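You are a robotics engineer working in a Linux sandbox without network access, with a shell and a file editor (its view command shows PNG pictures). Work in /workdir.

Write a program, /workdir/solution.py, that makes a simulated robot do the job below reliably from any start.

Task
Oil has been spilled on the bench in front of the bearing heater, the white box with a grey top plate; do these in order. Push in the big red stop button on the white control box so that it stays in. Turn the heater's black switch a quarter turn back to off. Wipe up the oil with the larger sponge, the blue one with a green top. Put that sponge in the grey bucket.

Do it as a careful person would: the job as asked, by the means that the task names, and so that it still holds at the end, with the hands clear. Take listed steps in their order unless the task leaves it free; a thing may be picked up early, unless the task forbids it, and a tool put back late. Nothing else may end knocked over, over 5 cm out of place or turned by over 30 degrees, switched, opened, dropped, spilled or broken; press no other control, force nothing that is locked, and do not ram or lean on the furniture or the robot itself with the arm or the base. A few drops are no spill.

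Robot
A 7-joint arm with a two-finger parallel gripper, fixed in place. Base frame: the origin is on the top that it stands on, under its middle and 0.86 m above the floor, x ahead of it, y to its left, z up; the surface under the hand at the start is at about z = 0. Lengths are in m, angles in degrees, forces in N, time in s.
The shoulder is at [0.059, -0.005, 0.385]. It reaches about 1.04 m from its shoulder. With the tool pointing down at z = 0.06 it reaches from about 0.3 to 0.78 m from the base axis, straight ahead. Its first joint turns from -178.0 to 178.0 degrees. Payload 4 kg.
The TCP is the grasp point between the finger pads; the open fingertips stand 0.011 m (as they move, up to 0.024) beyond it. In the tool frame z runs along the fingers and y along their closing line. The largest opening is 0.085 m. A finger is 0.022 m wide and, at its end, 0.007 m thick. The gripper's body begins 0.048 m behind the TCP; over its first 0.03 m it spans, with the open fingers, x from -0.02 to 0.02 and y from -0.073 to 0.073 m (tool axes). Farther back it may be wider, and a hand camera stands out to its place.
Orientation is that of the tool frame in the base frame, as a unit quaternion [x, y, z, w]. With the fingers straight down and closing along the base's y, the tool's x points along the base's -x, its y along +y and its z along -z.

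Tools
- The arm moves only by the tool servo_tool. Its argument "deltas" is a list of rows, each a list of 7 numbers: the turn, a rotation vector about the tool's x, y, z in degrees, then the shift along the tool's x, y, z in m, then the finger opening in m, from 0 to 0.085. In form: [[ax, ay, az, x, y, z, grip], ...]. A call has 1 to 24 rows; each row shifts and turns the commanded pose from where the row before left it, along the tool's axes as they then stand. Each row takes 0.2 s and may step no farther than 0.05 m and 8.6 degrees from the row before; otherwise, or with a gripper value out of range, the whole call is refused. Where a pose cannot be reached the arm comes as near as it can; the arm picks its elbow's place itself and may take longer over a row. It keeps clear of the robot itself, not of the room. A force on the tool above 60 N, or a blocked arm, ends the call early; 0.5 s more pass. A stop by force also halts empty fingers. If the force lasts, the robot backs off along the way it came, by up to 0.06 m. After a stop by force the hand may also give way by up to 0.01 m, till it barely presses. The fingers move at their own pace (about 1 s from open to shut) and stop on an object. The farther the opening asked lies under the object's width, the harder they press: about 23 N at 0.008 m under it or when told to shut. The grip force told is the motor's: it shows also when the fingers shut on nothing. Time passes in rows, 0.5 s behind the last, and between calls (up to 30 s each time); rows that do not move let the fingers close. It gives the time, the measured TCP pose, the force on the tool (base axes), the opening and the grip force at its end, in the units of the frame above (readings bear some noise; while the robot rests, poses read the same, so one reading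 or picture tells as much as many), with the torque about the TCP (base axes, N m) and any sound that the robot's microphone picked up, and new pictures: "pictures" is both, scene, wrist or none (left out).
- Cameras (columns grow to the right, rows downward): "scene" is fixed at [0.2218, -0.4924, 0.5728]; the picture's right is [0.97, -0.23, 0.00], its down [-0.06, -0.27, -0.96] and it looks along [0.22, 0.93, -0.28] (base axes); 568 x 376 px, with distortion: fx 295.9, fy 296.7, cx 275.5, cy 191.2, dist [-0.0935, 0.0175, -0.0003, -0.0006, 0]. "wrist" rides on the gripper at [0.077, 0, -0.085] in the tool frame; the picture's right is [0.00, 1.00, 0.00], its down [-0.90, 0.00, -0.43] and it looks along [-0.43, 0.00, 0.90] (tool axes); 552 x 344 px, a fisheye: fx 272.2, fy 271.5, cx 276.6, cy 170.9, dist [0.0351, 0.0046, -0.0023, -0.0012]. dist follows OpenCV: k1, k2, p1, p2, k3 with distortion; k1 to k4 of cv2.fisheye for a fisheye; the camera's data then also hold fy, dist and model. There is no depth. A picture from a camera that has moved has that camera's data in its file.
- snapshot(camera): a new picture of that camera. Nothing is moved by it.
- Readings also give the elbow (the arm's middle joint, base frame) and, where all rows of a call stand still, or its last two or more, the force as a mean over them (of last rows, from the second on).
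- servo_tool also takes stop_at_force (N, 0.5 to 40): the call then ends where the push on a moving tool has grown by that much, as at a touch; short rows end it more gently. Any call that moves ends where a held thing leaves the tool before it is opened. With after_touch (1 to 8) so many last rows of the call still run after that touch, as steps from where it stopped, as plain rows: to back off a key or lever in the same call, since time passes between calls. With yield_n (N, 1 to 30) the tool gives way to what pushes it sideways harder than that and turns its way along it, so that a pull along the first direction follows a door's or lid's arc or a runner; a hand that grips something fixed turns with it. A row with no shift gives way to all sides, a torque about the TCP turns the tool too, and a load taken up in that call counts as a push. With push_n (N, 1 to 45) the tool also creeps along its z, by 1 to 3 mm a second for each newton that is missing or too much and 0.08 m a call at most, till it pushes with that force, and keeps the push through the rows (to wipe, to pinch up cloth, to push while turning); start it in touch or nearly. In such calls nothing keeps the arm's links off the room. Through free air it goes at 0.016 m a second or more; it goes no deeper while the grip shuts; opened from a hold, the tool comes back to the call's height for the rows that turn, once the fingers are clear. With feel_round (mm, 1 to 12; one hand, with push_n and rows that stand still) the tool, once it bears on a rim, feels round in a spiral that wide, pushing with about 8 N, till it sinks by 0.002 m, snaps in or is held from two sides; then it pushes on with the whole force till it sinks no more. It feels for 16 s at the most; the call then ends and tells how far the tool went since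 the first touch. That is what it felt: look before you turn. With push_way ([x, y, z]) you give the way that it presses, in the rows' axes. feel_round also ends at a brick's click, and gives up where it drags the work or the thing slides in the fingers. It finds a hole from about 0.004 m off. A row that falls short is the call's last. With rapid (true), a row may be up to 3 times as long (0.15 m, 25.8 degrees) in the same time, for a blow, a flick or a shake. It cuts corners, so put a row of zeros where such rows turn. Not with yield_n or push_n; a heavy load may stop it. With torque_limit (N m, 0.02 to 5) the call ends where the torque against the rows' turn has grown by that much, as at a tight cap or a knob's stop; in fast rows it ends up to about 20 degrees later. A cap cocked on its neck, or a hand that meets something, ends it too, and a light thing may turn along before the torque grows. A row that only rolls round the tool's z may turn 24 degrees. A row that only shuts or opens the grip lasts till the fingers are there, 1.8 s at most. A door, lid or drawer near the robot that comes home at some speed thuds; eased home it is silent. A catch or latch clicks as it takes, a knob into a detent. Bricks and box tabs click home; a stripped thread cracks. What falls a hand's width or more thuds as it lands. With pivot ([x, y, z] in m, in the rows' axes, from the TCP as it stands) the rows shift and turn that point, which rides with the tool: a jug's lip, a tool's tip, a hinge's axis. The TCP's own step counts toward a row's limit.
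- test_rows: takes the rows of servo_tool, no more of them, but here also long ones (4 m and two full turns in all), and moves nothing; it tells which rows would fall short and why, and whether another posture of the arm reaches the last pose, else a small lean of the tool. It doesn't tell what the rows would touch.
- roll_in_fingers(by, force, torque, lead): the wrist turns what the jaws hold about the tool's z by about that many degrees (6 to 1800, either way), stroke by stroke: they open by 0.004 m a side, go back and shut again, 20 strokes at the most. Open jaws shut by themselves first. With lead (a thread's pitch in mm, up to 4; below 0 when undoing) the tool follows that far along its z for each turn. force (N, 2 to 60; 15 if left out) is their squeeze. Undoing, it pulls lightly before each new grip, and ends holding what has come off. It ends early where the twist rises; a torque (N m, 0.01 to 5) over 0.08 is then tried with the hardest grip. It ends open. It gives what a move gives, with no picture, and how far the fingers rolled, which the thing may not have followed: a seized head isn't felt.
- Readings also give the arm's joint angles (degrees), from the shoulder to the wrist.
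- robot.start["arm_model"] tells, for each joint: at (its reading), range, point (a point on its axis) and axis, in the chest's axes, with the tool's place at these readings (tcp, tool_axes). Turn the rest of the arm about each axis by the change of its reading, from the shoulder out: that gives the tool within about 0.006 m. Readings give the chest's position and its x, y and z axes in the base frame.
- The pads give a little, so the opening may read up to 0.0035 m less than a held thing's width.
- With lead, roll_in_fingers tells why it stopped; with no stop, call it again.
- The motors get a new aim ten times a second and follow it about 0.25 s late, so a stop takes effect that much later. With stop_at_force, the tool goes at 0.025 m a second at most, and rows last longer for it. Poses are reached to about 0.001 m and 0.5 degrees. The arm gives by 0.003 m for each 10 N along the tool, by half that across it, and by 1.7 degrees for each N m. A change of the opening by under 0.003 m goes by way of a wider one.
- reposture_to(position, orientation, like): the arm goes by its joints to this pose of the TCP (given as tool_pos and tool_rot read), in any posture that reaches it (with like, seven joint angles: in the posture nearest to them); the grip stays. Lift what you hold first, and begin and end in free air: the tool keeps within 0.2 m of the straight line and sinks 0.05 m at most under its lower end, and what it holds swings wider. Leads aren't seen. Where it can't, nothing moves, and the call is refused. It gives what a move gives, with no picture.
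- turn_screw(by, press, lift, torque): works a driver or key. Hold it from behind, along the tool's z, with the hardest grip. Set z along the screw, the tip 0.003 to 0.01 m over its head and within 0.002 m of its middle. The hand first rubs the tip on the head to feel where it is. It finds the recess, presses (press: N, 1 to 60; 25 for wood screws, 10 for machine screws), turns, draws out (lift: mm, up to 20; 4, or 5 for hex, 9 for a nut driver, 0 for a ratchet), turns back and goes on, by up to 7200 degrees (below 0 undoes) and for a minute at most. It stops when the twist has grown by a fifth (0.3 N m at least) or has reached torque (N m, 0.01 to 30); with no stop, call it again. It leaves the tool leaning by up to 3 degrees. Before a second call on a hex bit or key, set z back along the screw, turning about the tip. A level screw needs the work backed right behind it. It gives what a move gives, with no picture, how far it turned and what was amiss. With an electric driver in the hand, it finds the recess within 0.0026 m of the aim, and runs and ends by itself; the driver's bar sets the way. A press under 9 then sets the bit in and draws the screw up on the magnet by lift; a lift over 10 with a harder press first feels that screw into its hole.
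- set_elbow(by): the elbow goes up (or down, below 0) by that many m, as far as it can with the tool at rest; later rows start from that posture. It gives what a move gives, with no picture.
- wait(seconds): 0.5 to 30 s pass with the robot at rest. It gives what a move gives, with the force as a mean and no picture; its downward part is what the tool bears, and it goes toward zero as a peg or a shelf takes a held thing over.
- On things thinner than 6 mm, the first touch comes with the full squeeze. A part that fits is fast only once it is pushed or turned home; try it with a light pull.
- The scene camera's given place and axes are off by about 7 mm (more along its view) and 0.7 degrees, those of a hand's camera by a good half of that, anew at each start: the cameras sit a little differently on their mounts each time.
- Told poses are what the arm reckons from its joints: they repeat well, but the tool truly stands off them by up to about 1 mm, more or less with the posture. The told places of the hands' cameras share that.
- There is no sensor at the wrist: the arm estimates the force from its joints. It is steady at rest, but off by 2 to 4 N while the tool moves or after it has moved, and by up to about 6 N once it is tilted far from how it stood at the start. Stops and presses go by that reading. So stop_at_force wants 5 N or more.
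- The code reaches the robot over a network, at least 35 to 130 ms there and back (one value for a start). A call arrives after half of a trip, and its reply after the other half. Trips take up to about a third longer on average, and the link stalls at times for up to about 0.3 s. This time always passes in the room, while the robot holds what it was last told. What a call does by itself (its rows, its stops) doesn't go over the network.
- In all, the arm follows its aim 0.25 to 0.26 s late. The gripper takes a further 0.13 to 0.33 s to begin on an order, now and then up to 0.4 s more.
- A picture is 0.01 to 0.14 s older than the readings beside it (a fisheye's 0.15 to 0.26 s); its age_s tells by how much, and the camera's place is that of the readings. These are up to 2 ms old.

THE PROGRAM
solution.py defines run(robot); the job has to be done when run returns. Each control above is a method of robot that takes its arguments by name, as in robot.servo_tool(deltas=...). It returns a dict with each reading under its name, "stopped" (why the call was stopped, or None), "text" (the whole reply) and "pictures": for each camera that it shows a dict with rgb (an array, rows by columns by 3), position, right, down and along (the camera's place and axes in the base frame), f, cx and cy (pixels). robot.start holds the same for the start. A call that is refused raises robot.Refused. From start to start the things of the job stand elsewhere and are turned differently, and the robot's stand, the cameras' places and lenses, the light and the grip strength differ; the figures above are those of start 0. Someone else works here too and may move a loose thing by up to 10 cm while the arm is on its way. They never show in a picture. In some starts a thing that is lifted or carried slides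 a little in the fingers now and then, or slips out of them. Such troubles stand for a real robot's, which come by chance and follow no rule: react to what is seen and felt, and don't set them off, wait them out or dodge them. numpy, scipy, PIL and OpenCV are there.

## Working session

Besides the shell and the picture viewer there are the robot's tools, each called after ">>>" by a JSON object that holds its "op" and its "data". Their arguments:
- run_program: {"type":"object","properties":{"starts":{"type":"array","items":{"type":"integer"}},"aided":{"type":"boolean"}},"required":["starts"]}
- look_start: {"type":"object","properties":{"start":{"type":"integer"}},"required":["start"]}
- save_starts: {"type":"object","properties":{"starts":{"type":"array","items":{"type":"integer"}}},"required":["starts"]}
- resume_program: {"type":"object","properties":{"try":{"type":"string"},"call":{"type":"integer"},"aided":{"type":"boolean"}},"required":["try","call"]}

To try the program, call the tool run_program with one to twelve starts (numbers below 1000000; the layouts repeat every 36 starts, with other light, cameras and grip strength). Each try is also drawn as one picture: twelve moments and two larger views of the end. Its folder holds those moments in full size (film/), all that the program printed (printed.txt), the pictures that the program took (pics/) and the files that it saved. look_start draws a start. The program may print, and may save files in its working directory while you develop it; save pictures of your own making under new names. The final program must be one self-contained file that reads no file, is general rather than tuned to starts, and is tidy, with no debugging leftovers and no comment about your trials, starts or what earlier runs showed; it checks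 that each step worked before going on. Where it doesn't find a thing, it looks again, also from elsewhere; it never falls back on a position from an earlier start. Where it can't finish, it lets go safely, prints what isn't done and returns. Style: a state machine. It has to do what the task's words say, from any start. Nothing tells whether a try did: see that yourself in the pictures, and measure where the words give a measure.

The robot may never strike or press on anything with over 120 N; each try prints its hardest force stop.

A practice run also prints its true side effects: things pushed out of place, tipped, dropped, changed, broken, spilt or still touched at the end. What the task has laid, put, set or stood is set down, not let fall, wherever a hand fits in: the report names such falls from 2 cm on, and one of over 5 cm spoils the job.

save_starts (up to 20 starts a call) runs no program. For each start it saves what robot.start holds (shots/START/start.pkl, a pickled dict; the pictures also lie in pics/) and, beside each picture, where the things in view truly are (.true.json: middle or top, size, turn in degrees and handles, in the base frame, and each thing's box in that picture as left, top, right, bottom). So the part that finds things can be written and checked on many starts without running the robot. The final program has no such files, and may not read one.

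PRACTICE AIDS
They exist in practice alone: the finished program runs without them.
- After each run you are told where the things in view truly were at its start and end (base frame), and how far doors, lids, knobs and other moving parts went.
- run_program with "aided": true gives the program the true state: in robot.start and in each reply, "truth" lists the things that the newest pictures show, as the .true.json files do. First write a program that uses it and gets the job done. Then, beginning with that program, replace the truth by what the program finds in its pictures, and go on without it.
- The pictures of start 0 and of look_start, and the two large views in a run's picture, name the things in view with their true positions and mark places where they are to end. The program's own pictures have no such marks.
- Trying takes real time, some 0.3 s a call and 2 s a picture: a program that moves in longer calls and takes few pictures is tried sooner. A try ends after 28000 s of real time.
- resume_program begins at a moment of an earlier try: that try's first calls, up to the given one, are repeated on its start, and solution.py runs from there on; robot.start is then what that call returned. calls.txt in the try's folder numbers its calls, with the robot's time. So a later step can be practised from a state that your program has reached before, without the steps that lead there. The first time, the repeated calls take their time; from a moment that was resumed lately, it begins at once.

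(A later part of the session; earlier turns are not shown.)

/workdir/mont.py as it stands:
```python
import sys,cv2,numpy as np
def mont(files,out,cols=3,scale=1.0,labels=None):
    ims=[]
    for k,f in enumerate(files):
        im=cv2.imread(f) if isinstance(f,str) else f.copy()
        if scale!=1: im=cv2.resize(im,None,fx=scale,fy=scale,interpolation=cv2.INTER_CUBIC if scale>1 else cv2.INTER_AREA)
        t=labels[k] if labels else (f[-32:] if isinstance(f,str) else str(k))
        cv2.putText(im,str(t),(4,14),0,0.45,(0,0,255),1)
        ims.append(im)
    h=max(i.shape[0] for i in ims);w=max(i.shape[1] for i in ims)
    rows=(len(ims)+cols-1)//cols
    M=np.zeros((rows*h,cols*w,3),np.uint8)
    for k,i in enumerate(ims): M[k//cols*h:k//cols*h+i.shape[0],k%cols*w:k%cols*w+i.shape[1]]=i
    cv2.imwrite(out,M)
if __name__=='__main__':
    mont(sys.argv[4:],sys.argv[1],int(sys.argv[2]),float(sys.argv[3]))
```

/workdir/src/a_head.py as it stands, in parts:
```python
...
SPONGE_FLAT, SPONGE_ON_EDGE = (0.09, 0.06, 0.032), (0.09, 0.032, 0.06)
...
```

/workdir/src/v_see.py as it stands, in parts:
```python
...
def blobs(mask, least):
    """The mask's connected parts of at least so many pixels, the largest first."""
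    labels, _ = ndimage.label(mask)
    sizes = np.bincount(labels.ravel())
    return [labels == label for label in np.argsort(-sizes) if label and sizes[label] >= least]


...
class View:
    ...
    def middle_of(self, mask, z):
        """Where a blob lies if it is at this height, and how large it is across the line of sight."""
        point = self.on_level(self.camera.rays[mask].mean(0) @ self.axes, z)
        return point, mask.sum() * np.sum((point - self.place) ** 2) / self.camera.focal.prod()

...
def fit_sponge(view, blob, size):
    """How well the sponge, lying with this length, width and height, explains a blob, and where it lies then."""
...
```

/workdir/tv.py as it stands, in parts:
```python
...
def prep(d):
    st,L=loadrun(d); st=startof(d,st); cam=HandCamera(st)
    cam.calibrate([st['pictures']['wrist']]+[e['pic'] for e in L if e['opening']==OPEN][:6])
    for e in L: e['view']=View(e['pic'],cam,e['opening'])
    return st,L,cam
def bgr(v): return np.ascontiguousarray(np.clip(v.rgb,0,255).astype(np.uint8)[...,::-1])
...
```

>>> {"op": "run_program", "data": {"starts": [44,47,49,50,52,53,54,55,58,60,61,63]}}

```text
start 44: the program ran to its end; ended at 157 s after 95 calls; force stops 0; side effects: none; picture: runs/014_start44/film.png
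truly, at the start (base frame, m): cell stop button middle [0.671, -0.049, 0.075], slid to 0.0 (shut 0.0, open 0.006); heater switch middle [0.708, 0.129, 0.045], turned to 90.0 degrees (shut 0.0, open 90.0); cleaning sponge middle [0.512, 0.163, 0.016]; bucket middle [0.33, 0.343, 0.133], turned -129.0 degrees; bucket handle middle [0.228, 0.427, 0.238], turned to 93.0 degrees (shut 93.0, open -93.0)
truly, at the end (base frame, m): cell stop button middle [0.675, -0.053, 0.075], slid to 0.006 (shut 0.0, open 0.006); heater switch middle [0.708, 0.129, 0.045], turned to -0.0 degrees (shut 0.0, open 90.0); cleaning sponge middle [0.348, 0.343, 0.02]; bucket middle [0.33, 0.343, 0.133], turned -129.0 degrees; bucket handle middle [0.228, 0.427, 0.238], turned to 93.0 degrees (shut 93.0, open -93.0); dowel pin middle [0.318, 0.035, 0.028], turned -45.0 degrees
truly, parts that move: cell stop button slides from 0 (shut) to 6 (open) mm: 0 at the start, 0 to 6 on the way, 6 at the end; heater switch turns from 0 (shut) to 90 (open) degrees: 90 at the start, -0 to 90 on the way, -0 at the end; bucket handle turns from 93 (shut) to -93 (open) degrees: 93 at the start, 93 to 93 on the way, 93 at the end; reset button slides from 0 (shut) to 4 (open) mm: -0 at the start, -0 to -0 on the way, -0 at the end; bench scale tare button slides from 0 (shut) to 2 (open) mm: -0 at the start, -0 to -0 on the way, -0 at the end; gauge lifting handle slides from 0 (shut) to 42 (open) mm: -0 at the start, -0 to -0 on the way, -0 at the end; degreaser spray bottle trigger turns from 0 (shut) to 20 (open) degrees: -0 at the start, -0 to -0 on the way, -0 at the end
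The stop button stays 5.6 mm in; heard: click.
The switch stands 52 degrees from off.
The switch stands 0 degrees from off.
The job is done.
begin survey press_button find_switch turn_switch turn_switch pick_sponge wipe check_bench put_in_bucket check_bucket

start 47: the program ran to its end; ended at 150 s after 82 calls; force stops 0; side effects: none; picture: runs/014_start47/film.png
truly, at the start (base frame, m): cell stop button middle [0.671, -0.049, 0.075], slid to 0.0 (shut 0.0, open 0.006); heater switch middle [0.708, 0.129, 0.045], turned to 90.0 degrees (shut 0.0, open 90.0); cleaning sponge middle [0.466, 0.049, 0.016]; bucket middle [0.376, 0.345, 0.133], turned 7.0 degrees
truly, at the end (base frame, m): cell stop button middle [0.675, -0.053, 0.075], slid to 0.006 (shut 0.0, open 0.006); heater switch middle [0.708, 0.129, 0.045], turned to -0.0 degrees (shut 0.0, open 90.0); cleaning sponge middle [0.388, 0.35, 0.02]; bucket middle [0.376, 0.345, 0.133], turned 7.0 degrees; bucket handle middle [0.393, 0.213, 0.238], turned to 93.0 degrees (shut 93.0, open -93.0)
truly, parts that move: cell stop button slides from 0 (shut) to 6 (open) mm: 0 at the start, 0 to 6 on the way, 6 at the end; heater switch turns from 0 (shut) to 90 (open) degrees: 90 at the start, -0 to 90 on the way, -0 at the end; bucket handle turns from 93 (shut) to -93 (open) degrees: 93 at the start, 93 to 93 on the way, 93 at the end; reset button slides from 0 (shut) to 4 (open) mm: -0 at the start, -0 to -0 on the way, -0 at the end; bench scale tare button slides from 0 (shut) to 2 (open) mm: -0 at the start, -0 to -0 on the way, -0 at the end; degreaser spray bottle trigger turns from 0 (shut) to 20 (open) degrees: -0 at the start, -0 to -0 on the way, -0 at the end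; gauge lifting handle slides from 0 (shut) to 42 (open) mm: -0 at the start, -0 to -0 on the way, -0 at the end
The stop button stays 5.7 mm in; heard: click.
The switch stands -1 degrees from off.
The job is done.
begin survey press_button find_switch turn_switch pick_sponge wipe check_bench put_in_bucket check_bucket

start 49: the program ran to its end; ended at 160 s after 98 calls; force stops 0; side effects: none; picture: runs/014_start49/film.png
truly, at the start (base frame, m): cell stop button middle [0.636, -0.084, 0.075], slid to 0.0 (shut 0.0, open 0.006); heater switch middle [0.673, 0.094, 0.045], turned to 90.0 degrees (shut 0.0, open 90.0); cleaning sponge middle [0.399, 0.096, 0.016]; bucket middle [0.252, 0.284, 0.133], turned 55.0 degrees; bucket handle middle [0.361, 0.208, 0.238], turned to 93.0 degrees (shut 93.0, open -93.0)
truly, at the end (base frame, m): cell stop button middle [0.64, -0.088, 0.075], slid to 0.006 (shut 0.0, open 0.006); heater switch middle [0.673, 0.094, 0.045], turned to -0.0 degrees (shut 0.0, open 90.0); cleaning sponge middle [0.263, 0.288, 0.02]; bucket middle [0.252, 0.284, 0.133], turned 55.0 degrees; bucket handle middle [0.361, 0.208, 0.238], turned to 93.0 degrees (shut 93.0, open -93.0); dowel pin middle [0.283, 0.0, 0.028], turned -45.0 degrees; dowel pin middle [0.223, -0.018, 0.036], turned -45.0 degrees
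truly, parts that move: cell stop button slides from 0 (shut) to 6 (open) mm: 0 at the start, 0 to 6 on the way, 6 at the end; heater switch turns from 0 (shut) to 90 (open) degrees: 90 at the start, -0 to 90 on the way, -0 at the end; bucket handle turns from 93 (shut) to -93 (open) degrees: 93 at the start, 93 to 93 on the way, 93 at the end; reset button slides from 0 (shut) to 4 (open) mm: -0 at the start, -0 to -0 on the way, -0 at the end; bench scale tare button slides from 0 (shut) to 2 (open) mm: -0 at the start, -0 to -0 on the way, -0 at the end; gauge lifting handle slides from 0 (shut) to 42 (open) mm: -0 at the start, -0 to -0 on the way, -0 at the end
The stop button stays 5.0 mm in; heard: click.
The switch stands 53 degrees from off.
The switch stands 1 degrees from off.
The job is done.
begin survey press_button find_switch turn_switch turn_switch pick_sponge wipe check_bench put_in_bucket check_bucket

start 50: the program ran to its end; ended at 152 s after 92 calls; force stops 0; side effects: none; picture: runs/014_start50/film.png
truly, at the start (base frame, m): cell stop button middle [0.706, -0.013, 0.075], slid to 0.0 (shut 0.0, open 0.006); heater switch middle [0.744, 0.165, 0.045], turned to 90.0 degrees (shut 0.0, open 90.0); cleaning sponge middle [0.583, 0.345, 0.016]; bucket middle [0.272, 0.298, 0.133], turned -137.0 degrees; bucket handle middle [0.182, 0.395, 0.238], turned to 93.0 degrees (shut 93.0, open -93.0)
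truly, at the end (base frame, m): cell stop button middle [0.711, -0.017, 0.075], slid to 0.006 (shut 0.0, open 0.006); heater switch middle [0.744, 0.165, 0.045], turned to 0.0 degrees (shut 0.0, open 90.0); cleaning sponge middle [0.282, 0.303, 0.02]; bucket middle [0.272, 0.298, 0.133], turned -137.0 degrees; bucket handle middle [0.182, 0.395, 0.238], turned to 93.0 degrees (shut 93.0, open -93.0); dowel block middle [0.262, 0.021, 0.015], turned -135.0 degrees
truly, parts that move: cell stop button slides from 0 (shut) to 6 (open) mm: 0 at the start, 0 to 6 on the way, 6 at the end; heater switch turns from 0 (shut) to 90 (open) degrees: 90 at the start, -0 to 90 on the way, 0 at the end; bucket handle turns from 93 (shut) to -93 (open) degrees: 93 at the start, 93 to 93 on the way, 93 at the end; reset button slides from 0 (shut) to 4 (open) mm: -0 at the start, -0 to -0 on the way, -0 at the end; bench scale tare button slides from 0 (shut) to 2 (open) mm: -0 at the start, -0 to -0 on the way, -0 at the end; degreaser spray bottle trigger turns from 0 (shut) to 20 (open) degrees: -0 at the start, -0 to -0 on the way, -0 at the end; gauge lifting handle slides from 0 (shut) to 42 (open) mm: -0 at the start, -0 to -0 on the way, -0 at the end; middle bench drawer slides from 0 (shut) to 380 (open) mm: 0 at the start, 0 to 0 on the way, 0 at the end
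The stop button stays 6.1 mm in; heard: click.
The switch stands 51 degrees from off.
The switch stands 0 degrees from off.
The job is done.
begin survey press_button find_switch turn_switch turn_switch pick_sponge wipe check_bench put_in_bucket check_bucket

start 52: the program ran to its end; ended at 297 s after 217 calls; force stops 0; side effects: sponge was laid on the spill, not wiped over it; picture: runs/014_start52/film.png
truly, at the start (base frame, m): cell stop button middle [0.671, -0.049, 0.075], slid to 0.0 (shut 0.0, open 0.006); heater switch middle [0.708, 0.129, 0.045], turned to 90.0 degrees (shut 0.0, open 90.0); cleaning sponge middle [0.546, 0.023, 0.016]; bucket middle [0.293, 0.291, 0.133], turned 152.0 degrees; bucket handle middle [0.355, 0.409, 0.238], turned to 93.0 degrees (shut 93.0, open -93.0)
truly, at the end (base frame, m): cell stop button middle [0.675, -0.053, 0.075], slid to 0.006 (shut 0.0, open 0.006); heater switch middle [0.708, 0.129, 0.045], turned to -0.0 degrees (shut 0.0, open 90.0); cleaning sponge middle [0.546, 0.023, 0.016]; bucket middle [0.293, 0.291, 0.133], turned 152.0 degrees; reset button middle [0.634, -0.118, 0.075], slid to -0.0 (shut 0.0, open 0.004); oiling sponge middle [0.412, -0.027, 0.015]; dowel pin middle [0.318, 0.035, 0.028], turned -45.0 degrees; oil pad tin middle [0.325, -0.099, 0.009], turned -135.0 degrees; ball bearing middle [0.831, 0.089, 0.1], turned -45.0 degrees; dowel pin middle [0.258, 0.018, 0.036], turned -45.0 degrees; bench scale middle [0.46, -0.247, 0.009], turned -135.0 degrees; bench scale tare button middle [0.36, -0.225, 0.019], slid to -0.0 (shut 0.0, open 0.002); dowel pin middle [0.226, -0.014, 0.036], turned -45.0 degrees; dowel block middle [0.226, -0.014, 0.015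], turned -135.0 degrees; rubber stamp middle [0.29, -0.29, 0.039], turned -135.0 degrees; degreaser spray bottle trigger middle [0.411, -0.381, 0.18], turned to -0.0 degrees (shut 0.0, open 20.0)
truly, parts that move: cell stop button slides from 0 (shut) to 6 (open) mm: 0 at the start, 0 to 6 on the way, 6 at the end; heater switch turns from 0 (shut) to 90 (open) degrees: 90 at the start, -0 to 90 on the way, -0 at the end; bucket handle turns from 93 (shut) to -93 (open) degrees: 93 at the start, 93 to 93 on the way, 93 at the end; reset button slides from 0 (shut) to 4 (open) mm: -0 at the start, -0 to -0 on the way, -0 at the end; bench scale tare button slides from 0 (shut) to 2 (open) mm: -0 at the start, -0 to -0 on the way, -0 at the end; gauge lifting handle slides from 0 (shut) to 42 (open) mm: -0 at the start, -0 to -0 on the way, -0 at the end; degreaser spray bottle trigger turns from 0 (shut) to 20 (open) degrees: -0 at the start, -0 to -0 on the way, -0 at the end; middle bench drawer slides from 0 (shut) to 380 (open) mm: 0 at the start, 0 to 0 on the way, 0 at the end
The stop button stays 5.9 mm in; heard: click.
The switch stands 53 degrees from off.
The switch stands 0 degrees from off.
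The sponge is no longer where it was.
The sponge is no longer where it was.
The sponge is no longer where it was.
The sponge is no longer where it was.
The sponge is no longer where it was.
The sponge is no longer where it was.
The sponge is no longer where it was.
The sponge is no longer where it was.
The sponge is no longer where it was.
The sponge is no longer where it was.
The sponge is no longer where it was.
The sponge is no longer where it was.
The sponge is no longer where it was.
The sponge is no longer where it was.
The sponge is no longer where it was.
The sponge is no longer where it was.
Stopped, too many attempts at pick_sponge. Not done: wipe up the oil; put the sponge in the bucket.
begin survey press_button find_switch turn_switch turn_switch pick_sponge pick_sponge pick_sponge pick_sponge pick_sponge pick_sponge pick_sponge pick_sponge pick_sponge pick_sponge pick_sponge pick_sponge pick_sponge pick_sponge pick_sponge pick_sponge

start 53: the program ran to its end; ended at 138 s after 85 calls; force stops 0; side effects: none; picture: runs/014_start53/film.png
truly, at the start (base frame, m): cell stop button middle [0.706, -0.013, 0.075], slid to 0.0 (shut 0.0, open 0.006); heater switch middle [0.744, 0.165, 0.045], turned to 90.0 degrees (shut 0.0, open 90.0); cleaning sponge middle [0.618, 0.102, 0.016]; bucket middle [0.399, 0.396, 0.133], turned -148.0 degrees; bucket handle middle [0.327, 0.508, 0.238], turned to 93.0 degrees (shut 93.0, open -93.0)
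truly, at the end (base frame, m): cell stop button middle [0.711, -0.017, 0.075], slid to 0.006 (shut 0.0, open 0.006); heater switch middle [0.744, 0.165, 0.045], turned to 0.0 degrees (shut 0.0, open 90.0); cleaning sponge middle [0.409, 0.401, 0.02]; bucket middle [0.399, 0.396, 0.133], turned -148.0 degrees; bucket handle middle [0.327, 0.508, 0.238], turned to 93.0 degrees (shut 93.0, open -93.0)
truly, parts that move: cell stop button slides from 0 (shut) to 6 (open) mm: 0 at the start, 0 to 6 on the way, 6 at the end; heater switch turns from 0 (shut) to 90 (open) degrees: 90 at the start, -0 to 90 on the way, 0 at the end; bucket handle turns from 93 (shut) to -93 (open) degrees: 93 at the start, 93 to 93 on the way, 93 at the end; reset button slides from 0 (shut) to 4 (open) mm: -0 at the start, -0 to -0 on the way, -0 at the end; bench scale tare button slides from 0 (shut) to 2 (open) mm: -0 at the start, -0 to -0 on the way, -0 at the end; degreaser spray bottle trigger turns from 0 (shut) to 20 (open) degrees: -0 at the start, -0 to -0 on the way, -0 at the end; gauge lifting handle slides from 0 (shut) to 42 (open) mm: -0 at the start, -0 to -0 on the way, -0 at the end
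The stop button stays 5.5 mm in; heard: click.
The switch stands 1 degrees from off.
The job is done.
begin survey press_button find_switch turn_switch pick_sponge wipe check_bench put_in_bucket check_bucket

start 54: the program ran to its end; ended at 137 s after 83 calls; force stops 0; side effects: none; picture: runs/014_start54/film.png
truly, at the start (base frame, m): cell stop button middle [0.706, -0.013, 0.075], slid to 0.0 (shut 0.0, open 0.006); heater switch middle [0.744, 0.165, 0.045], turned to 90.0 degrees (shut 0.0, open 90.0); cleaning sponge middle [0.583, 0.087, 0.016]; bucket middle [0.342, 0.328, 0.133], turned -147.0 degrees; bucket handle middle [0.27, 0.44, 0.238], turned to 93.0 degrees (shut 93.0, open -93.0)
truly, at the end (base frame, m): cell stop button middle [0.711, -0.017, 0.075], slid to 0.006 (shut 0.0, open 0.006); heater switch middle [0.744, 0.165, 0.045], turned to 0.0 degrees (shut 0.0, open 90.0); cleaning sponge middle [0.36, 0.332, 0.02]; bucket middle [0.342, 0.328, 0.133], turned -147.0 degrees; bucket handle middle [0.27, 0.44, 0.238], turned to 93.0 degrees (shut 93.0, open -93.0); dowel pin middle [0.354, 0.071, 0.028], turned -45.0 degrees; dowel pin middle [0.293, 0.053, 0.036], turned -45.0 degrees; dowel pin middle [0.262, 0.021, 0.036], turned -45.0 degrees
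truly, parts that move: cell stop button slides from 0 (shut) to 6 (open) mm: 0 at the start, 0 to 6 on the way, 6 at the end; heater switch turns from 0 (shut) to 90 (open) degrees: 90 at the start, -0 to 90 on the way, 0 at the end; bucket handle turns from 93 (shut) to -93 (open) degrees: 93 at the start, 93 to 93 on the way, 93 at the end; reset button slides from 0 (shut) to 4 (open) mm: -0 at the start, -0 to -0 on the way, -0 at the end; bench scale tare button slides from 0 (shut) to 2 (open) mm: -0 at the start, -0 to -0 on the way, -0 at the end; gauge lifting handle slides from 0 (shut) to 42 (open) mm: -0 at the start, -0 to -0 on the way, -0 at the end; degreaser spray bottle trigger turns from 0 (shut) to 20 (open) degrees: -0 at the start, -0 to -0 on the way, -0 at the end
The stop button stays 5.3 mm in; heard: click.
The switch stands 0 degrees from off.
The job is done.
begin survey press_button find_switch turn_switch pick_sponge wipe check_bench put_in_bucket check_bucket

start 55: the program ran to its end; ended at 173 s after 101 calls; force stops 0; side effects: none; picture: runs/014_start55/film.png
truly, at the start (base frame, m): cell stop button middle [0.671, -0.049, 0.075], slid to 0.0 (shut 0.0, open 0.006); heater switch middle [0.708, 0.129, 0.045], turned to 90.0 degrees (shut 0.0, open 90.0); cleaning sponge middle [0.617, -0.016, 0.016]; bucket middle [0.405, 0.427, 0.133], turned -139.0 degrees; degreaser spray bottle trigger middle [0.411, -0.381, 0.18], turned to -0.0 degrees (shut 0.0, open 20.0)
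truly, at the end (base frame, m): cell stop button middle [0.675, -0.053, 0.075], slid to 0.006 (shut 0.0, open 0.006); heater switch middle [0.708, 0.129, 0.045], turned to -0.0 degrees (shut 0.0, open 90.0); cleaning sponge middle [0.422, 0.435, 0.02]; bucket middle [0.405, 0.427, 0.133], turned -139.0 degrees; bucket handle middle [0.318, 0.527, 0.238], turned to 93.0 degrees (shut 93.0, open -93.0)
truly, parts that move: cell stop button slides from 0 (shut) to 6 (open) mm: 0 at the start, 0 to 6 on the way, 6 at the end; heater switch turns from 0 (shut) to 90 (open) degrees: 90 at the start, -0 to 90 on the way, -0 at the end; degreaser spray bottle trigger turns from 0 (shut) to 20 (open) degrees: -0 at the start, -0 to -0 on the way, -0 at the end; bucket handle turns from 93 (shut) to -93 (open) degrees: 93 at the start, 93 to 93 on the way, 93 at the end; reset button slides from 0 (shut) to 4 (open) mm: -0 at the start, -0 to -0 on the way, -0 at the end; bench scale tare button slides from 0 (shut) to 2 (open) mm: -0 at the start, -0 to -0 on the way, -0 at the end; gauge lifting handle slides from 0 (shut) to 42 (open) mm: -0 at the start, -0 to -0 on the way, -0 at the end
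The stop button stays 5.5 mm in; heard: click.
The switch stands 52 degrees from off.
The switch stands 1 degrees from off.
The sponge is no longer where it was.
The job is done.
begin survey press_button find_switch turn_switch turn_switch pick_sponge pick_sponge wipe check_bench put_in_bucket check_bucket

start 58: the program ran to its end; ended at 214 s after 138 calls; force stops 0; side effects: none; picture: runs/014_start58/film.png
truly, at the start (base frame, m): cell stop button middle [0.706, -0.013, 0.075], slid to 0.0 (shut 0.0, open 0.006); heater switch middle [0.744, 0.165, 0.045], turned to 90.0 degrees (shut 0.0, open 90.0); cleaning sponge middle [0.656, 0.125, 0.016]; bucket middle [0.405, 0.373, 0.133], turned 125.0 degrees; degreaser spray bottle trigger middle [0.446, -0.346, 0.18], turned to -0.0 degrees (shut 0.0, open 20.0)
truly, at the end (base frame, m): cell stop button middle [0.711, -0.017, 0.075], slid to 0.006 (shut 0.0, open 0.006); heater switch middle [0.744, 0.165, 0.045], turned to -0.0 degrees (shut 0.0, open 90.0); cleaning sponge middle [0.414, 0.381, 0.02]; bucket middle [0.405, 0.373, 0.133], turned 125.0 degrees; bucket handle middle [0.514, 0.448, 0.238], turned to 93.0 degrees (shut 93.0, open -93.0); dowel pin middle [0.354, 0.071, 0.028], turned -45.0 degrees
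truly, parts that move: cell stop button slides from 0 (shut) to 6 (open) mm: 0 at the start, 0 to 6 on the way, 6 at the end; heater switch turns from 0 (shut) to 90 (open) degrees: 90 at the start, -0 to 90 on the way, -0 at the end; degreaser spray bottle trigger turns from 0 (shut) to 20 (open) degrees: -0 at the start, -0 to -0 on the way, -0 at the end; bucket handle turns from 93 (shut) to -93 (open) degrees: 93 at the start, 93 to 93 on the way, 93 at the end; reset button slides from 0 (shut) to 4 (open) mm: -0 at the start, -0 to -0 on the way, -0 at the end; bench scale tare button slides from 0 (shut) to 2 (open) mm: -0 at the start, -0 to -0 on the way, -0 at the end; gauge lifting handle slides from 0 (shut) to 42 (open) mm: -0 at the start, -0 to -0 on the way, -0 at the end
The stop button stays 6.1 mm in; heard: click.
The sponge is no longer where it was.
The switch stands 52 degrees from off.
The switch stands 0 degrees from off.
The sponge is no longer where it was.
The job is done.
begin survey press_button find_switch pick_sponge pick_sponge park_sponge find_switch turn_switch turn_switch pick_sponge pick_sponge wipe check_bench put_in_bucket check_bucket

start 60: the program crashed; ended at 171 s after 109 calls; force stops 0; side effects: none; picture: runs/014_start60/film.png
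truly, at the start (base frame, m): cell stop button middle [0.671, -0.049, 0.075], slid to 0.0 (shut 0.0, open 0.006); heater switch middle [0.708, 0.129, 0.045], turned to 90.0 degrees (shut 0.0, open 90.0); cleaning sponge middle [0.602, 0.132, 0.016]; bucket middle [0.385, 0.407, 0.133], turned 143.0 degrees; bucket handle middle [0.464, 0.514, 0.238], turned to 93.0 degrees (shut 93.0, open -93.0)
truly, at the end (base frame, m): cell stop button middle [0.675, -0.053, 0.075], slid to 0.006 (shut 0.0, open 0.006); heater switch middle [0.708, 0.129, 0.045], turned to -0.0 degrees (shut 0.0, open 90.0); cleaning sponge middle [0.395, 0.412, 0.02]; bucket middle [0.385, 0.407, 0.133], turned 143.0 degrees; bucket handle middle [0.464, 0.514, 0.238], turned to 93.0 degrees (shut 93.0, open -93.0)
truly, parts that move: cell stop button slides from 0 (shut) to 6 (open) mm: 0 at the start, 0 to 6 on the way, 6 at the end; heater switch turns from 0 (shut) to 90 (open) degrees: 90 at the start, -0 to 90 on the way, -0 at the end; bucket handle turns from 93 (shut) to -93 (open) degrees: 93 at the start, 93 to 93 on the way, 93 at the end; reset button slides from 0 (shut) to 4 (open) mm: -0 at the start, -0 to -0 on the way, -0 at the end; bench scale tare button slides from 0 (shut) to 2 (open) mm: -0 at the start, -0 to -0 on the way, -0 at the end; degreaser spray bottle trigger turns from 0 (shut) to 20 (open) degrees: -0 at the start, -0 to -0 on the way, -0 at the end; gauge lifting handle slides from 0 (shut) to 42 (open) mm: -0 at the start, -0 to -0 on the way, -0 at the end
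The stop button stays 5.8 mm in; heard: click.
The switch stands -1 degrees from off.
solution.py:60: RuntimeWarning: invalid value encountered in divide
  return np.asarray(vector, float) / np.linalg.norm(vector)
begin survey press_button find_switch pick_sponge park_sponge find_switch turn_switch pick_sponge wipe check_bench put_in_bucket check_bucket pick_sponge
Traceback (most recent call last):
  File "solution.py", line 1237, in run
    try: job.run()
         ~~~~~~~^^
  File "solution.py", line 832, in run
    state = getattr(self, state)()
  File "solution.py", line 1235, in wrap
    spy.state=name; seq.append(name); return f()
                                             ~^^
  File "solution.py", line 1056, in pick_sponge
    self.sponge = self.search_sponge()
                  ~~~~~~~~~~~~~~~~~~^^
  File "solution.py", line 1043, in search_sponge
    self.travel(pose)
    ~~~~~~~~~~~^^^^^^
  File "solution.py", line 879, in travel
    if not self.move(*(self.room.route(self.arm.aim, pose, self.arm.opening, load, lowest) if known else [pose])):
                       ~~~~~~~~~~~~~~~^^^^^^^^^^^^^^^^^^^^^^^^^^^^^^^^^^^^^^^^^^^^^^^^^^^^
  File "solution.py", line 296, in route
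    margin = self.margins(between([start, *way], 0.015, 8.0), opening, load=load).min()
                          ~~~~~~~^^^^^^^^^^^^^^^^^^^^^^^^^^^
  File "solution.py", line 109, in between
    out.extend(np.linspace(start, end, int(np.ceil(max(count - 1e-6, 1))) + 1)[1:])
                                       ~~~^^^^^^^^^^^^^^^^^^^^^^^^^^^^^^^
ValueError: cannot convert float NaN to integer

start 61: the program ran to its end; ended at 138 s after 83 calls; force stops 0; side effects: none; picture: runs/014_start61/film.png
truly, at the start (base frame, m): cell stop button middle [0.706, -0.013, 0.075], slid to 0.0 (shut 0.0, open 0.006); heater switch middle [0.744, 0.165, 0.045], turned to 90.0 degrees (shut 0.0, open 90.0); cleaning sponge middle [0.617, 0.217, 0.016]; bucket middle [0.381, 0.332, 0.133], turned -139.0 degrees; bucket handle middle [0.294, 0.432, 0.238], turned to 93.0 degrees (shut 93.0, open -93.0)
truly, at the end (base frame, m): cell stop button middle [0.711, -0.017, 0.075], slid to 0.006 (shut 0.0, open 0.006); heater switch middle [0.744, 0.165, 0.045], turned to 0.0 degrees (shut 0.0, open 90.0); cleaning sponge middle [0.391, 0.34, 0.02]; bucket middle [0.381, 0.332, 0.133], turned -139.0 degrees; bucket handle middle [0.294, 0.432, 0.238], turned to 93.0 degrees (shut 93.0, open -93.0); dowel pin middle [0.354, 0.071, 0.028], turned -45.0 degrees; dowel pin middle [0.293, 0.053, 0.036], turned -45.0 degrees
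truly, parts that move: cell stop button slides from 0 (shut) to 6 (open) mm: 0 at the start, 0 to 6 on the way, 6 at the end; heater switch turns from 0 (shut) to 90 (open) degrees: 90 at the start, -0 to 90 on the way, 0 at the end; bucket handle turns from 93 (shut) to -93 (open) degrees: 93 at the start, 93 to 93 on the way, 93 at the end; reset button slides from 0 (shut) to 4 (open) mm: -0 at the start, -0 to -0 on the way, -0 at the end; bench scale tare button slides from 0 (shut) to 2 (open) mm: -0 at the start, -0 to -0 on the way, -0 at the end; gauge lifting handle slides from 0 (shut) to 42 (open) mm: -0 at the start, -0 to -0 on the way, -0 at the end; degreaser spray bottle trigger turns from 0 (shut) to 20 (open) degrees: -0 at the start, -0 to -0 on the way, -0 at the end
The stop button stays 5.9 mm in; heard: click.
The switch stands 1 degrees from off.
The job is done.
begin survey press_button find_switch turn_switch pick_sponge wipe check_bench put_in_bucket check_bucket

start 63: the program ran to its end; ended at 292 s after 209 calls; force stops 0; side effects: sponge was laid on the spill, not wiped over it; picture: runs/014_start63/film.png
truly, at the start (base frame, m): cell stop button middle [0.706, -0.013, 0.075], slid to 0.0 (shut 0.0, open 0.006); heater switch middle [0.744, 0.165, 0.045], turned to 90.0 degrees (shut 0.0, open 90.0); cleaning sponge middle [0.516, 0.116, 0.016]; bucket middle [0.393, 0.396, 0.133], turned 49.0 degrees; bucket handle middle [0.493, 0.309, 0.238], turned to 93.0 degrees (shut 93.0, open -93.0)
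truly, at the end (base frame, m): cell stop button middle [0.711, -0.017, 0.075], slid to 0.006 (shut 0.0, open 0.006); heater switch middle [0.744, 0.165, 0.045], turned to -0.0 degrees (shut 0.0, open 90.0); cleaning sponge middle [0.516, 0.116, 0.016]; bucket middle [0.393, 0.396, 0.133], turned 49.0 degrees; oiling sponge middle [0.447, 0.009, 0.015]; dowel pin middle [0.354, 0.071, 0.028], turned -45.0 degrees; bucket handle middle [0.493, 0.309, 0.238], turned to 93.0 degrees (shut 93.0, open -93.0); dowel pin middle [0.293, 0.053, 0.036], turned -45.0 degrees; reset button middle [0.67, -0.082, 0.075], slid to -0.0 (shut 0.0, open 0.004); oil pad tin middle [0.361, -0.063, 0.009], turned -135.0 degrees; dowel pin middle [0.262, 0.021, 0.036], turned -45.0 degrees; dowel block middle [0.262, 0.021, 0.015], turned -135.0 degrees; bench scale tare button middle [0.395, -0.19, 0.019], slid to -0.0 (shut 0.0, open 0.002); bench scale middle [0.495, -0.212, 0.009], turned -135.0 degrees; ball bearing middle [0.866, 0.124, 0.1], turned -45.0 degrees; rubber stamp middle [0.325, -0.254, 0.039], turned -135.0 degrees
truly, parts that move: cell stop button slides from 0 (shut) to 6 (open) mm: 0 at the start, 0 to 6 on the way, 6 at the end; heater switch turns from 0 (shut) to 90 (open) degrees: 90 at the start, -0 to 90 on the way, -0 at the end; bucket handle turns from 93 (shut) to -93 (open) degrees: 93 at the start, 93 to 93 on the way, 93 at the end; reset button slides from 0 (shut) to 4 (open) mm: -0 at the start, -0 to -0 on the way, -0 at the end; bench scale tare button slides from 0 (shut) to 2 (open) mm: -0 at the start, -0 to -0 on the way, -0 at the end; degreaser spray bottle trigger turns from 0 (shut) to 20 (open) degrees: -0 at the start, -0 to -0 on the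 way, -0 at the end; gauge lifting handle slides from 0 (shut) to 42 (open) mm: -0 at the start, -0 to -0 on the way, -0 at the end
The stop button stays 6.0 mm in; heard: click.
The switch stands -1 degrees from off.
The sponge is no longer where it was.
The sponge is no longer where it was.
The sponge is no longer where it was.
The sponge is no longer where it was.
The sponge is no longer where it was.
The sponge is no longer where it was.
The sponge is no longer where it was.
The sponge is no longer where it was.
The sponge is no longer where it was.
The sponge is no longer where it was.
The sponge is no longer where it was.
The sponge is no longer where it was.
The sponge is no longer where it was.
The sponge is no longer where it was.
The sponge is no longer where it was.
The sponge is no longer where it was.
Stopped, too many attempts at pick_sponge. Not done: wipe up the oil; put the sponge in the bucket.
begin survey press_button find_switch turn_switch pick_sponge pick_sponge pick_sponge pick_sponge pick_sponge pick_sponge pick_sponge pick_sponge pick_sponge pick_sponge pick_sponge pick_sponge pick_sponge pick_sponge pick_sponge pick_sponge
```

```bash
cd /workdir && cat data.py tv.py; grep -n snap runs/014_start52/log.txt | head -20; python3 data.py runs/014_start52 3 1.0 8 9 10 11 12 13
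```

```text
import pickle,glob,cv2,numpy as np
from mont import mont
def loadrun(d):
    st,L=pickle.load(open(d+'/views.pkl','rb'))
    for e in L:
        e['pic']['rgb']=cv2.imdecode(np.frombuffer(e['pic'].pop('png'),np.uint8),1)
    return st,L
def runs(pat='*'):
    return sorted(d[:-10] for d in glob.glob(f'/workdir/runs/{pat}/views.pkl'))
if __name__=='__main__':
    import sys
    st,L=loadrun(sys.argv[1]); idx=[int(a) for a in sys.argv[4:]] or range(len(L))
    mont([np.ascontiguousarray(L[i]['pic']['rgb'][...,::-1]) for i in idx],'v/a.png',int(sys.argv[2]),float(sys.argv[3]),[f"{i} {L[i]['state']}" for i in idx])
import sys,time,json
src=''.join(open(f'/workdir/src/{n}.py').read() for n in ('a_head','b_arm','v_see','c_plan','d_job'))
DBG=[]
exec(compile(src,'all','exec'))
from data import *
def startof(d,st):
    st=dict(st); p=json.load(open(d+'/pics/000_wrist.json')); p['rgb']=cv2.imread(d+'/pics/000_wrist.png')[...,::-1].copy(); st['pictures']={'wrist':p}; return st
def prep(d):
    st,L=loadrun(d); st=startof(d,st); cam=HandCamera(st)
    cam.calibrate([st['pictures']['wrist']]+[e['pic'] for e in L if e['opening']==OPEN][:6])
    for e in L: e['view']=View(e['pic'],cam,e['opening'])
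    return st,L,cam
def bgr(v): return np.ascontiguousarray(np.clip(v.rgb,0,255).astype(np.uint8)[...,::-1])
AX=level_axes(-45)
def mm(x): return np.round(np.asarray(x)@AX.T*1000,1)
np.set_printoptions(suppress=True,linewidth=200)
4:   snap 0 sponge None
7:   snap 1 sponge None
10:   snap 2 sponge None
17:   snap 3 sponge None
20:   snap 4 sponge None
23:   snap 5 sponge None
33:   snap 6 sponge None
42:   snap 7 sponge None
46:   snap 8 sponge None
50:   snap 9 sponge None
54:   snap 10 sponge None
57:   snap 11 sponge None
61:   snap 12 sponge None
65:   snap 13 sponge None
68:   snap 14 sponge None
72:   snap 15 sponge None
76:   snap 16 sponge None
79:   snap 17 sponge None
83:   snap 18 sponge None
87:   snap 19 sponge None
```

View /workdir/v/a.png

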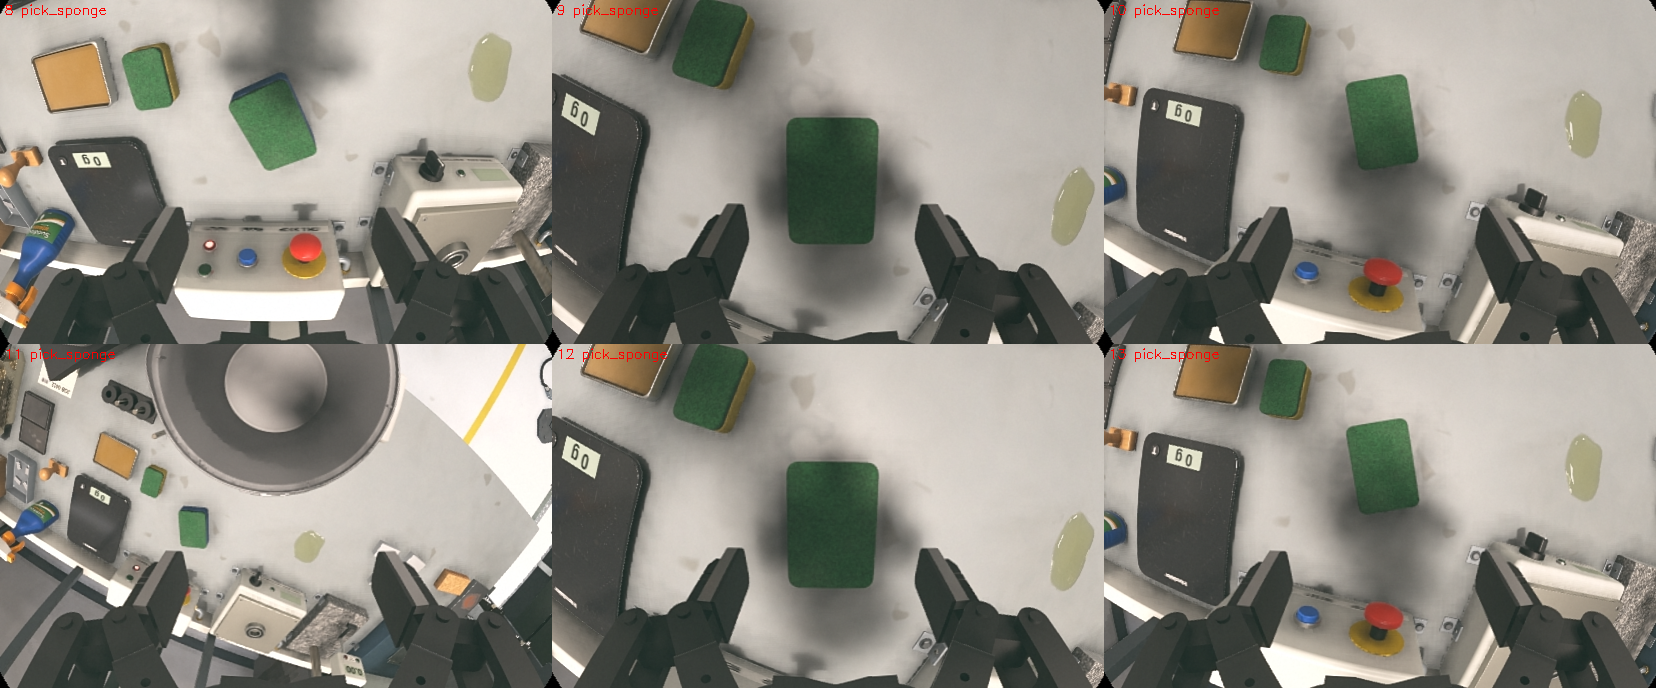

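```bash
cd /workdir && cat > t20.py <<'EOF'
from tv import *
from mont import mont
ims=[];lab=[]
for d,idx in (('014_start52',(8,9,10,11)),('014_start63',(7,8,9,10)),('014_start55',(8,9,10)),('014_start60',(-1,))):
    st,L,cam=prep('runs/'+d)
    for i in idx:
        v=L[i]['view']; out=[]
        for blob in blobs(ndimage.binary_opening((v.green|v.blue)&v.clear,iterations=2),150):
            m,a=v.middle_of(blob,0.02)
            if a>0.002: out.append((m.round(3)[:2],round(a*1e4,1),[round(fit_sponge(v,blob,s)[0],2) for s in (SPONGE_FLAT,SPONGE_ON_EDGE)], v.rgb[blob].mean(0).round()))
        print(d,i,out)
        im=bgr(v); m=(v.green|v.blue); im[m^ndimage.binary_erosion(m)]=(0,0,255); ims.append(im); lab.append(f'{d} {i}')
mont(ims,'v/a.png',3,1.0,lab)
EOF
python3 t20.py
```

```text
014_start52 8 [(array([0.543, 0.025]), np.float64(58.2), [0.88, 0.42], array([ 79., 119.,  87.])), (array([ 0.412, -0.027]), np.float64(27.7), [0.35, 0.39], array([ 87., 131.,  94.])), (array([ 0.371, -0.559]), np.float64(135.8), [0.37, 0.44], array([ 63.,  92., 130.]))]
014_start52 9 [(array([0.544, 0.024]), np.float64(61.7), [0.59, 0.5], array([40., 64., 48.])), (array([ 0.409, -0.027]), np.float64(29.5), [0.39, 0.37], array([44., 69., 51.]))]
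014_start52 10 [(array([0.545, 0.024]), np.float64(62.4), [0.59, 0.5], array([59., 91., 66.])), (array([ 0.409, -0.026]), np.float64(28.8), [0.37, 0.39], array([53., 82., 59.]))]
014_start52 11 [(array([0.544, 0.023]), np.float64(56.4), [0.77, 0.43], array([ 86., 126.,  95.])), (array([ 0.396, -0.492]), np.float64(86.2), [0.41, 0.46], array([ 60.,  91., 132.])), (array([ 0.412, -0.028]), np.float64(24.8), [0.31, 0.39], array([ 87., 129.,  92.]))]
014_start63 7 [(array([0.514, 0.117]), np.float64(60.7), [0.74, 0.49], array([50., 78., 58.])), (array([0.444, 0.006]), np.float64(26.8), [0.38, 0.36], array([ 84., 127.,  91.]))]
014_start63 8 [(array([0.514, 0.119]), np.float64(62.1), [0.58, 0.51], array([53., 82., 62.]))]
014_start63 9 [(array([0.513, 0.118]), np.float64(63.4), [0.53, 0.52], array([63., 97., 71.])), (array([0.443, 0.008]), np.float64(27.4), [0.37, 0.42], array([58., 88., 65.]))]
014_start63 10 [(array([0.515, 0.115]), np.float64(58.3), [0.8, 0.39], array([ 88., 133.,  98.])), (array([ 0.437, -0.461]), np.float64(86.1), [0.4, 0.45], array([ 65.,  98., 143.])), (array([0.447, 0.004]), np.float64(24.9), [0.35, 0.42], array([ 93., 138.,  99.]))]
014_start55 8 [(array([ 0.614, -0.012]), np.float64(56.5), [0.85, 0.67], array([ 73., 103.,  82.])), (array([ 0.411, -0.032]), np.float64(26.9), [0.29, 0.29], array([ 77., 113.,  82.])), (array([ 0.357, -0.603]), np.float64(156.0), [0.38, 0.43], array([ 51.,  76., 107.]))]
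014_start55 9 [(array([ 0.619, -0.014]), np.float64(61.8), [0.6, 0.5], array([46., 71., 53.]))]
014_start55 10 [(array([ 0.618, -0.014]), np.float64(61.6), [0.66, 0.5], array([44., 68., 50.])), (array([ 0.409, -0.027]), np.float64(24.3), [0.3, 0.32], array([49., 74., 54.]))]
014_start60 -1 [(array([0.393, 0.415]), np.float64(60.8), [0.57, 0.5], array([41., 63., 47.])), (array([ 0.412, -0.028]), np.float64(23.6), [0.3, 0.29], array([ 73., 102.,  76.])), (array([-0.254,  1.061]), np.float64(36.7), [0.15, 0.34], array([40., 53., 67.]))]
```

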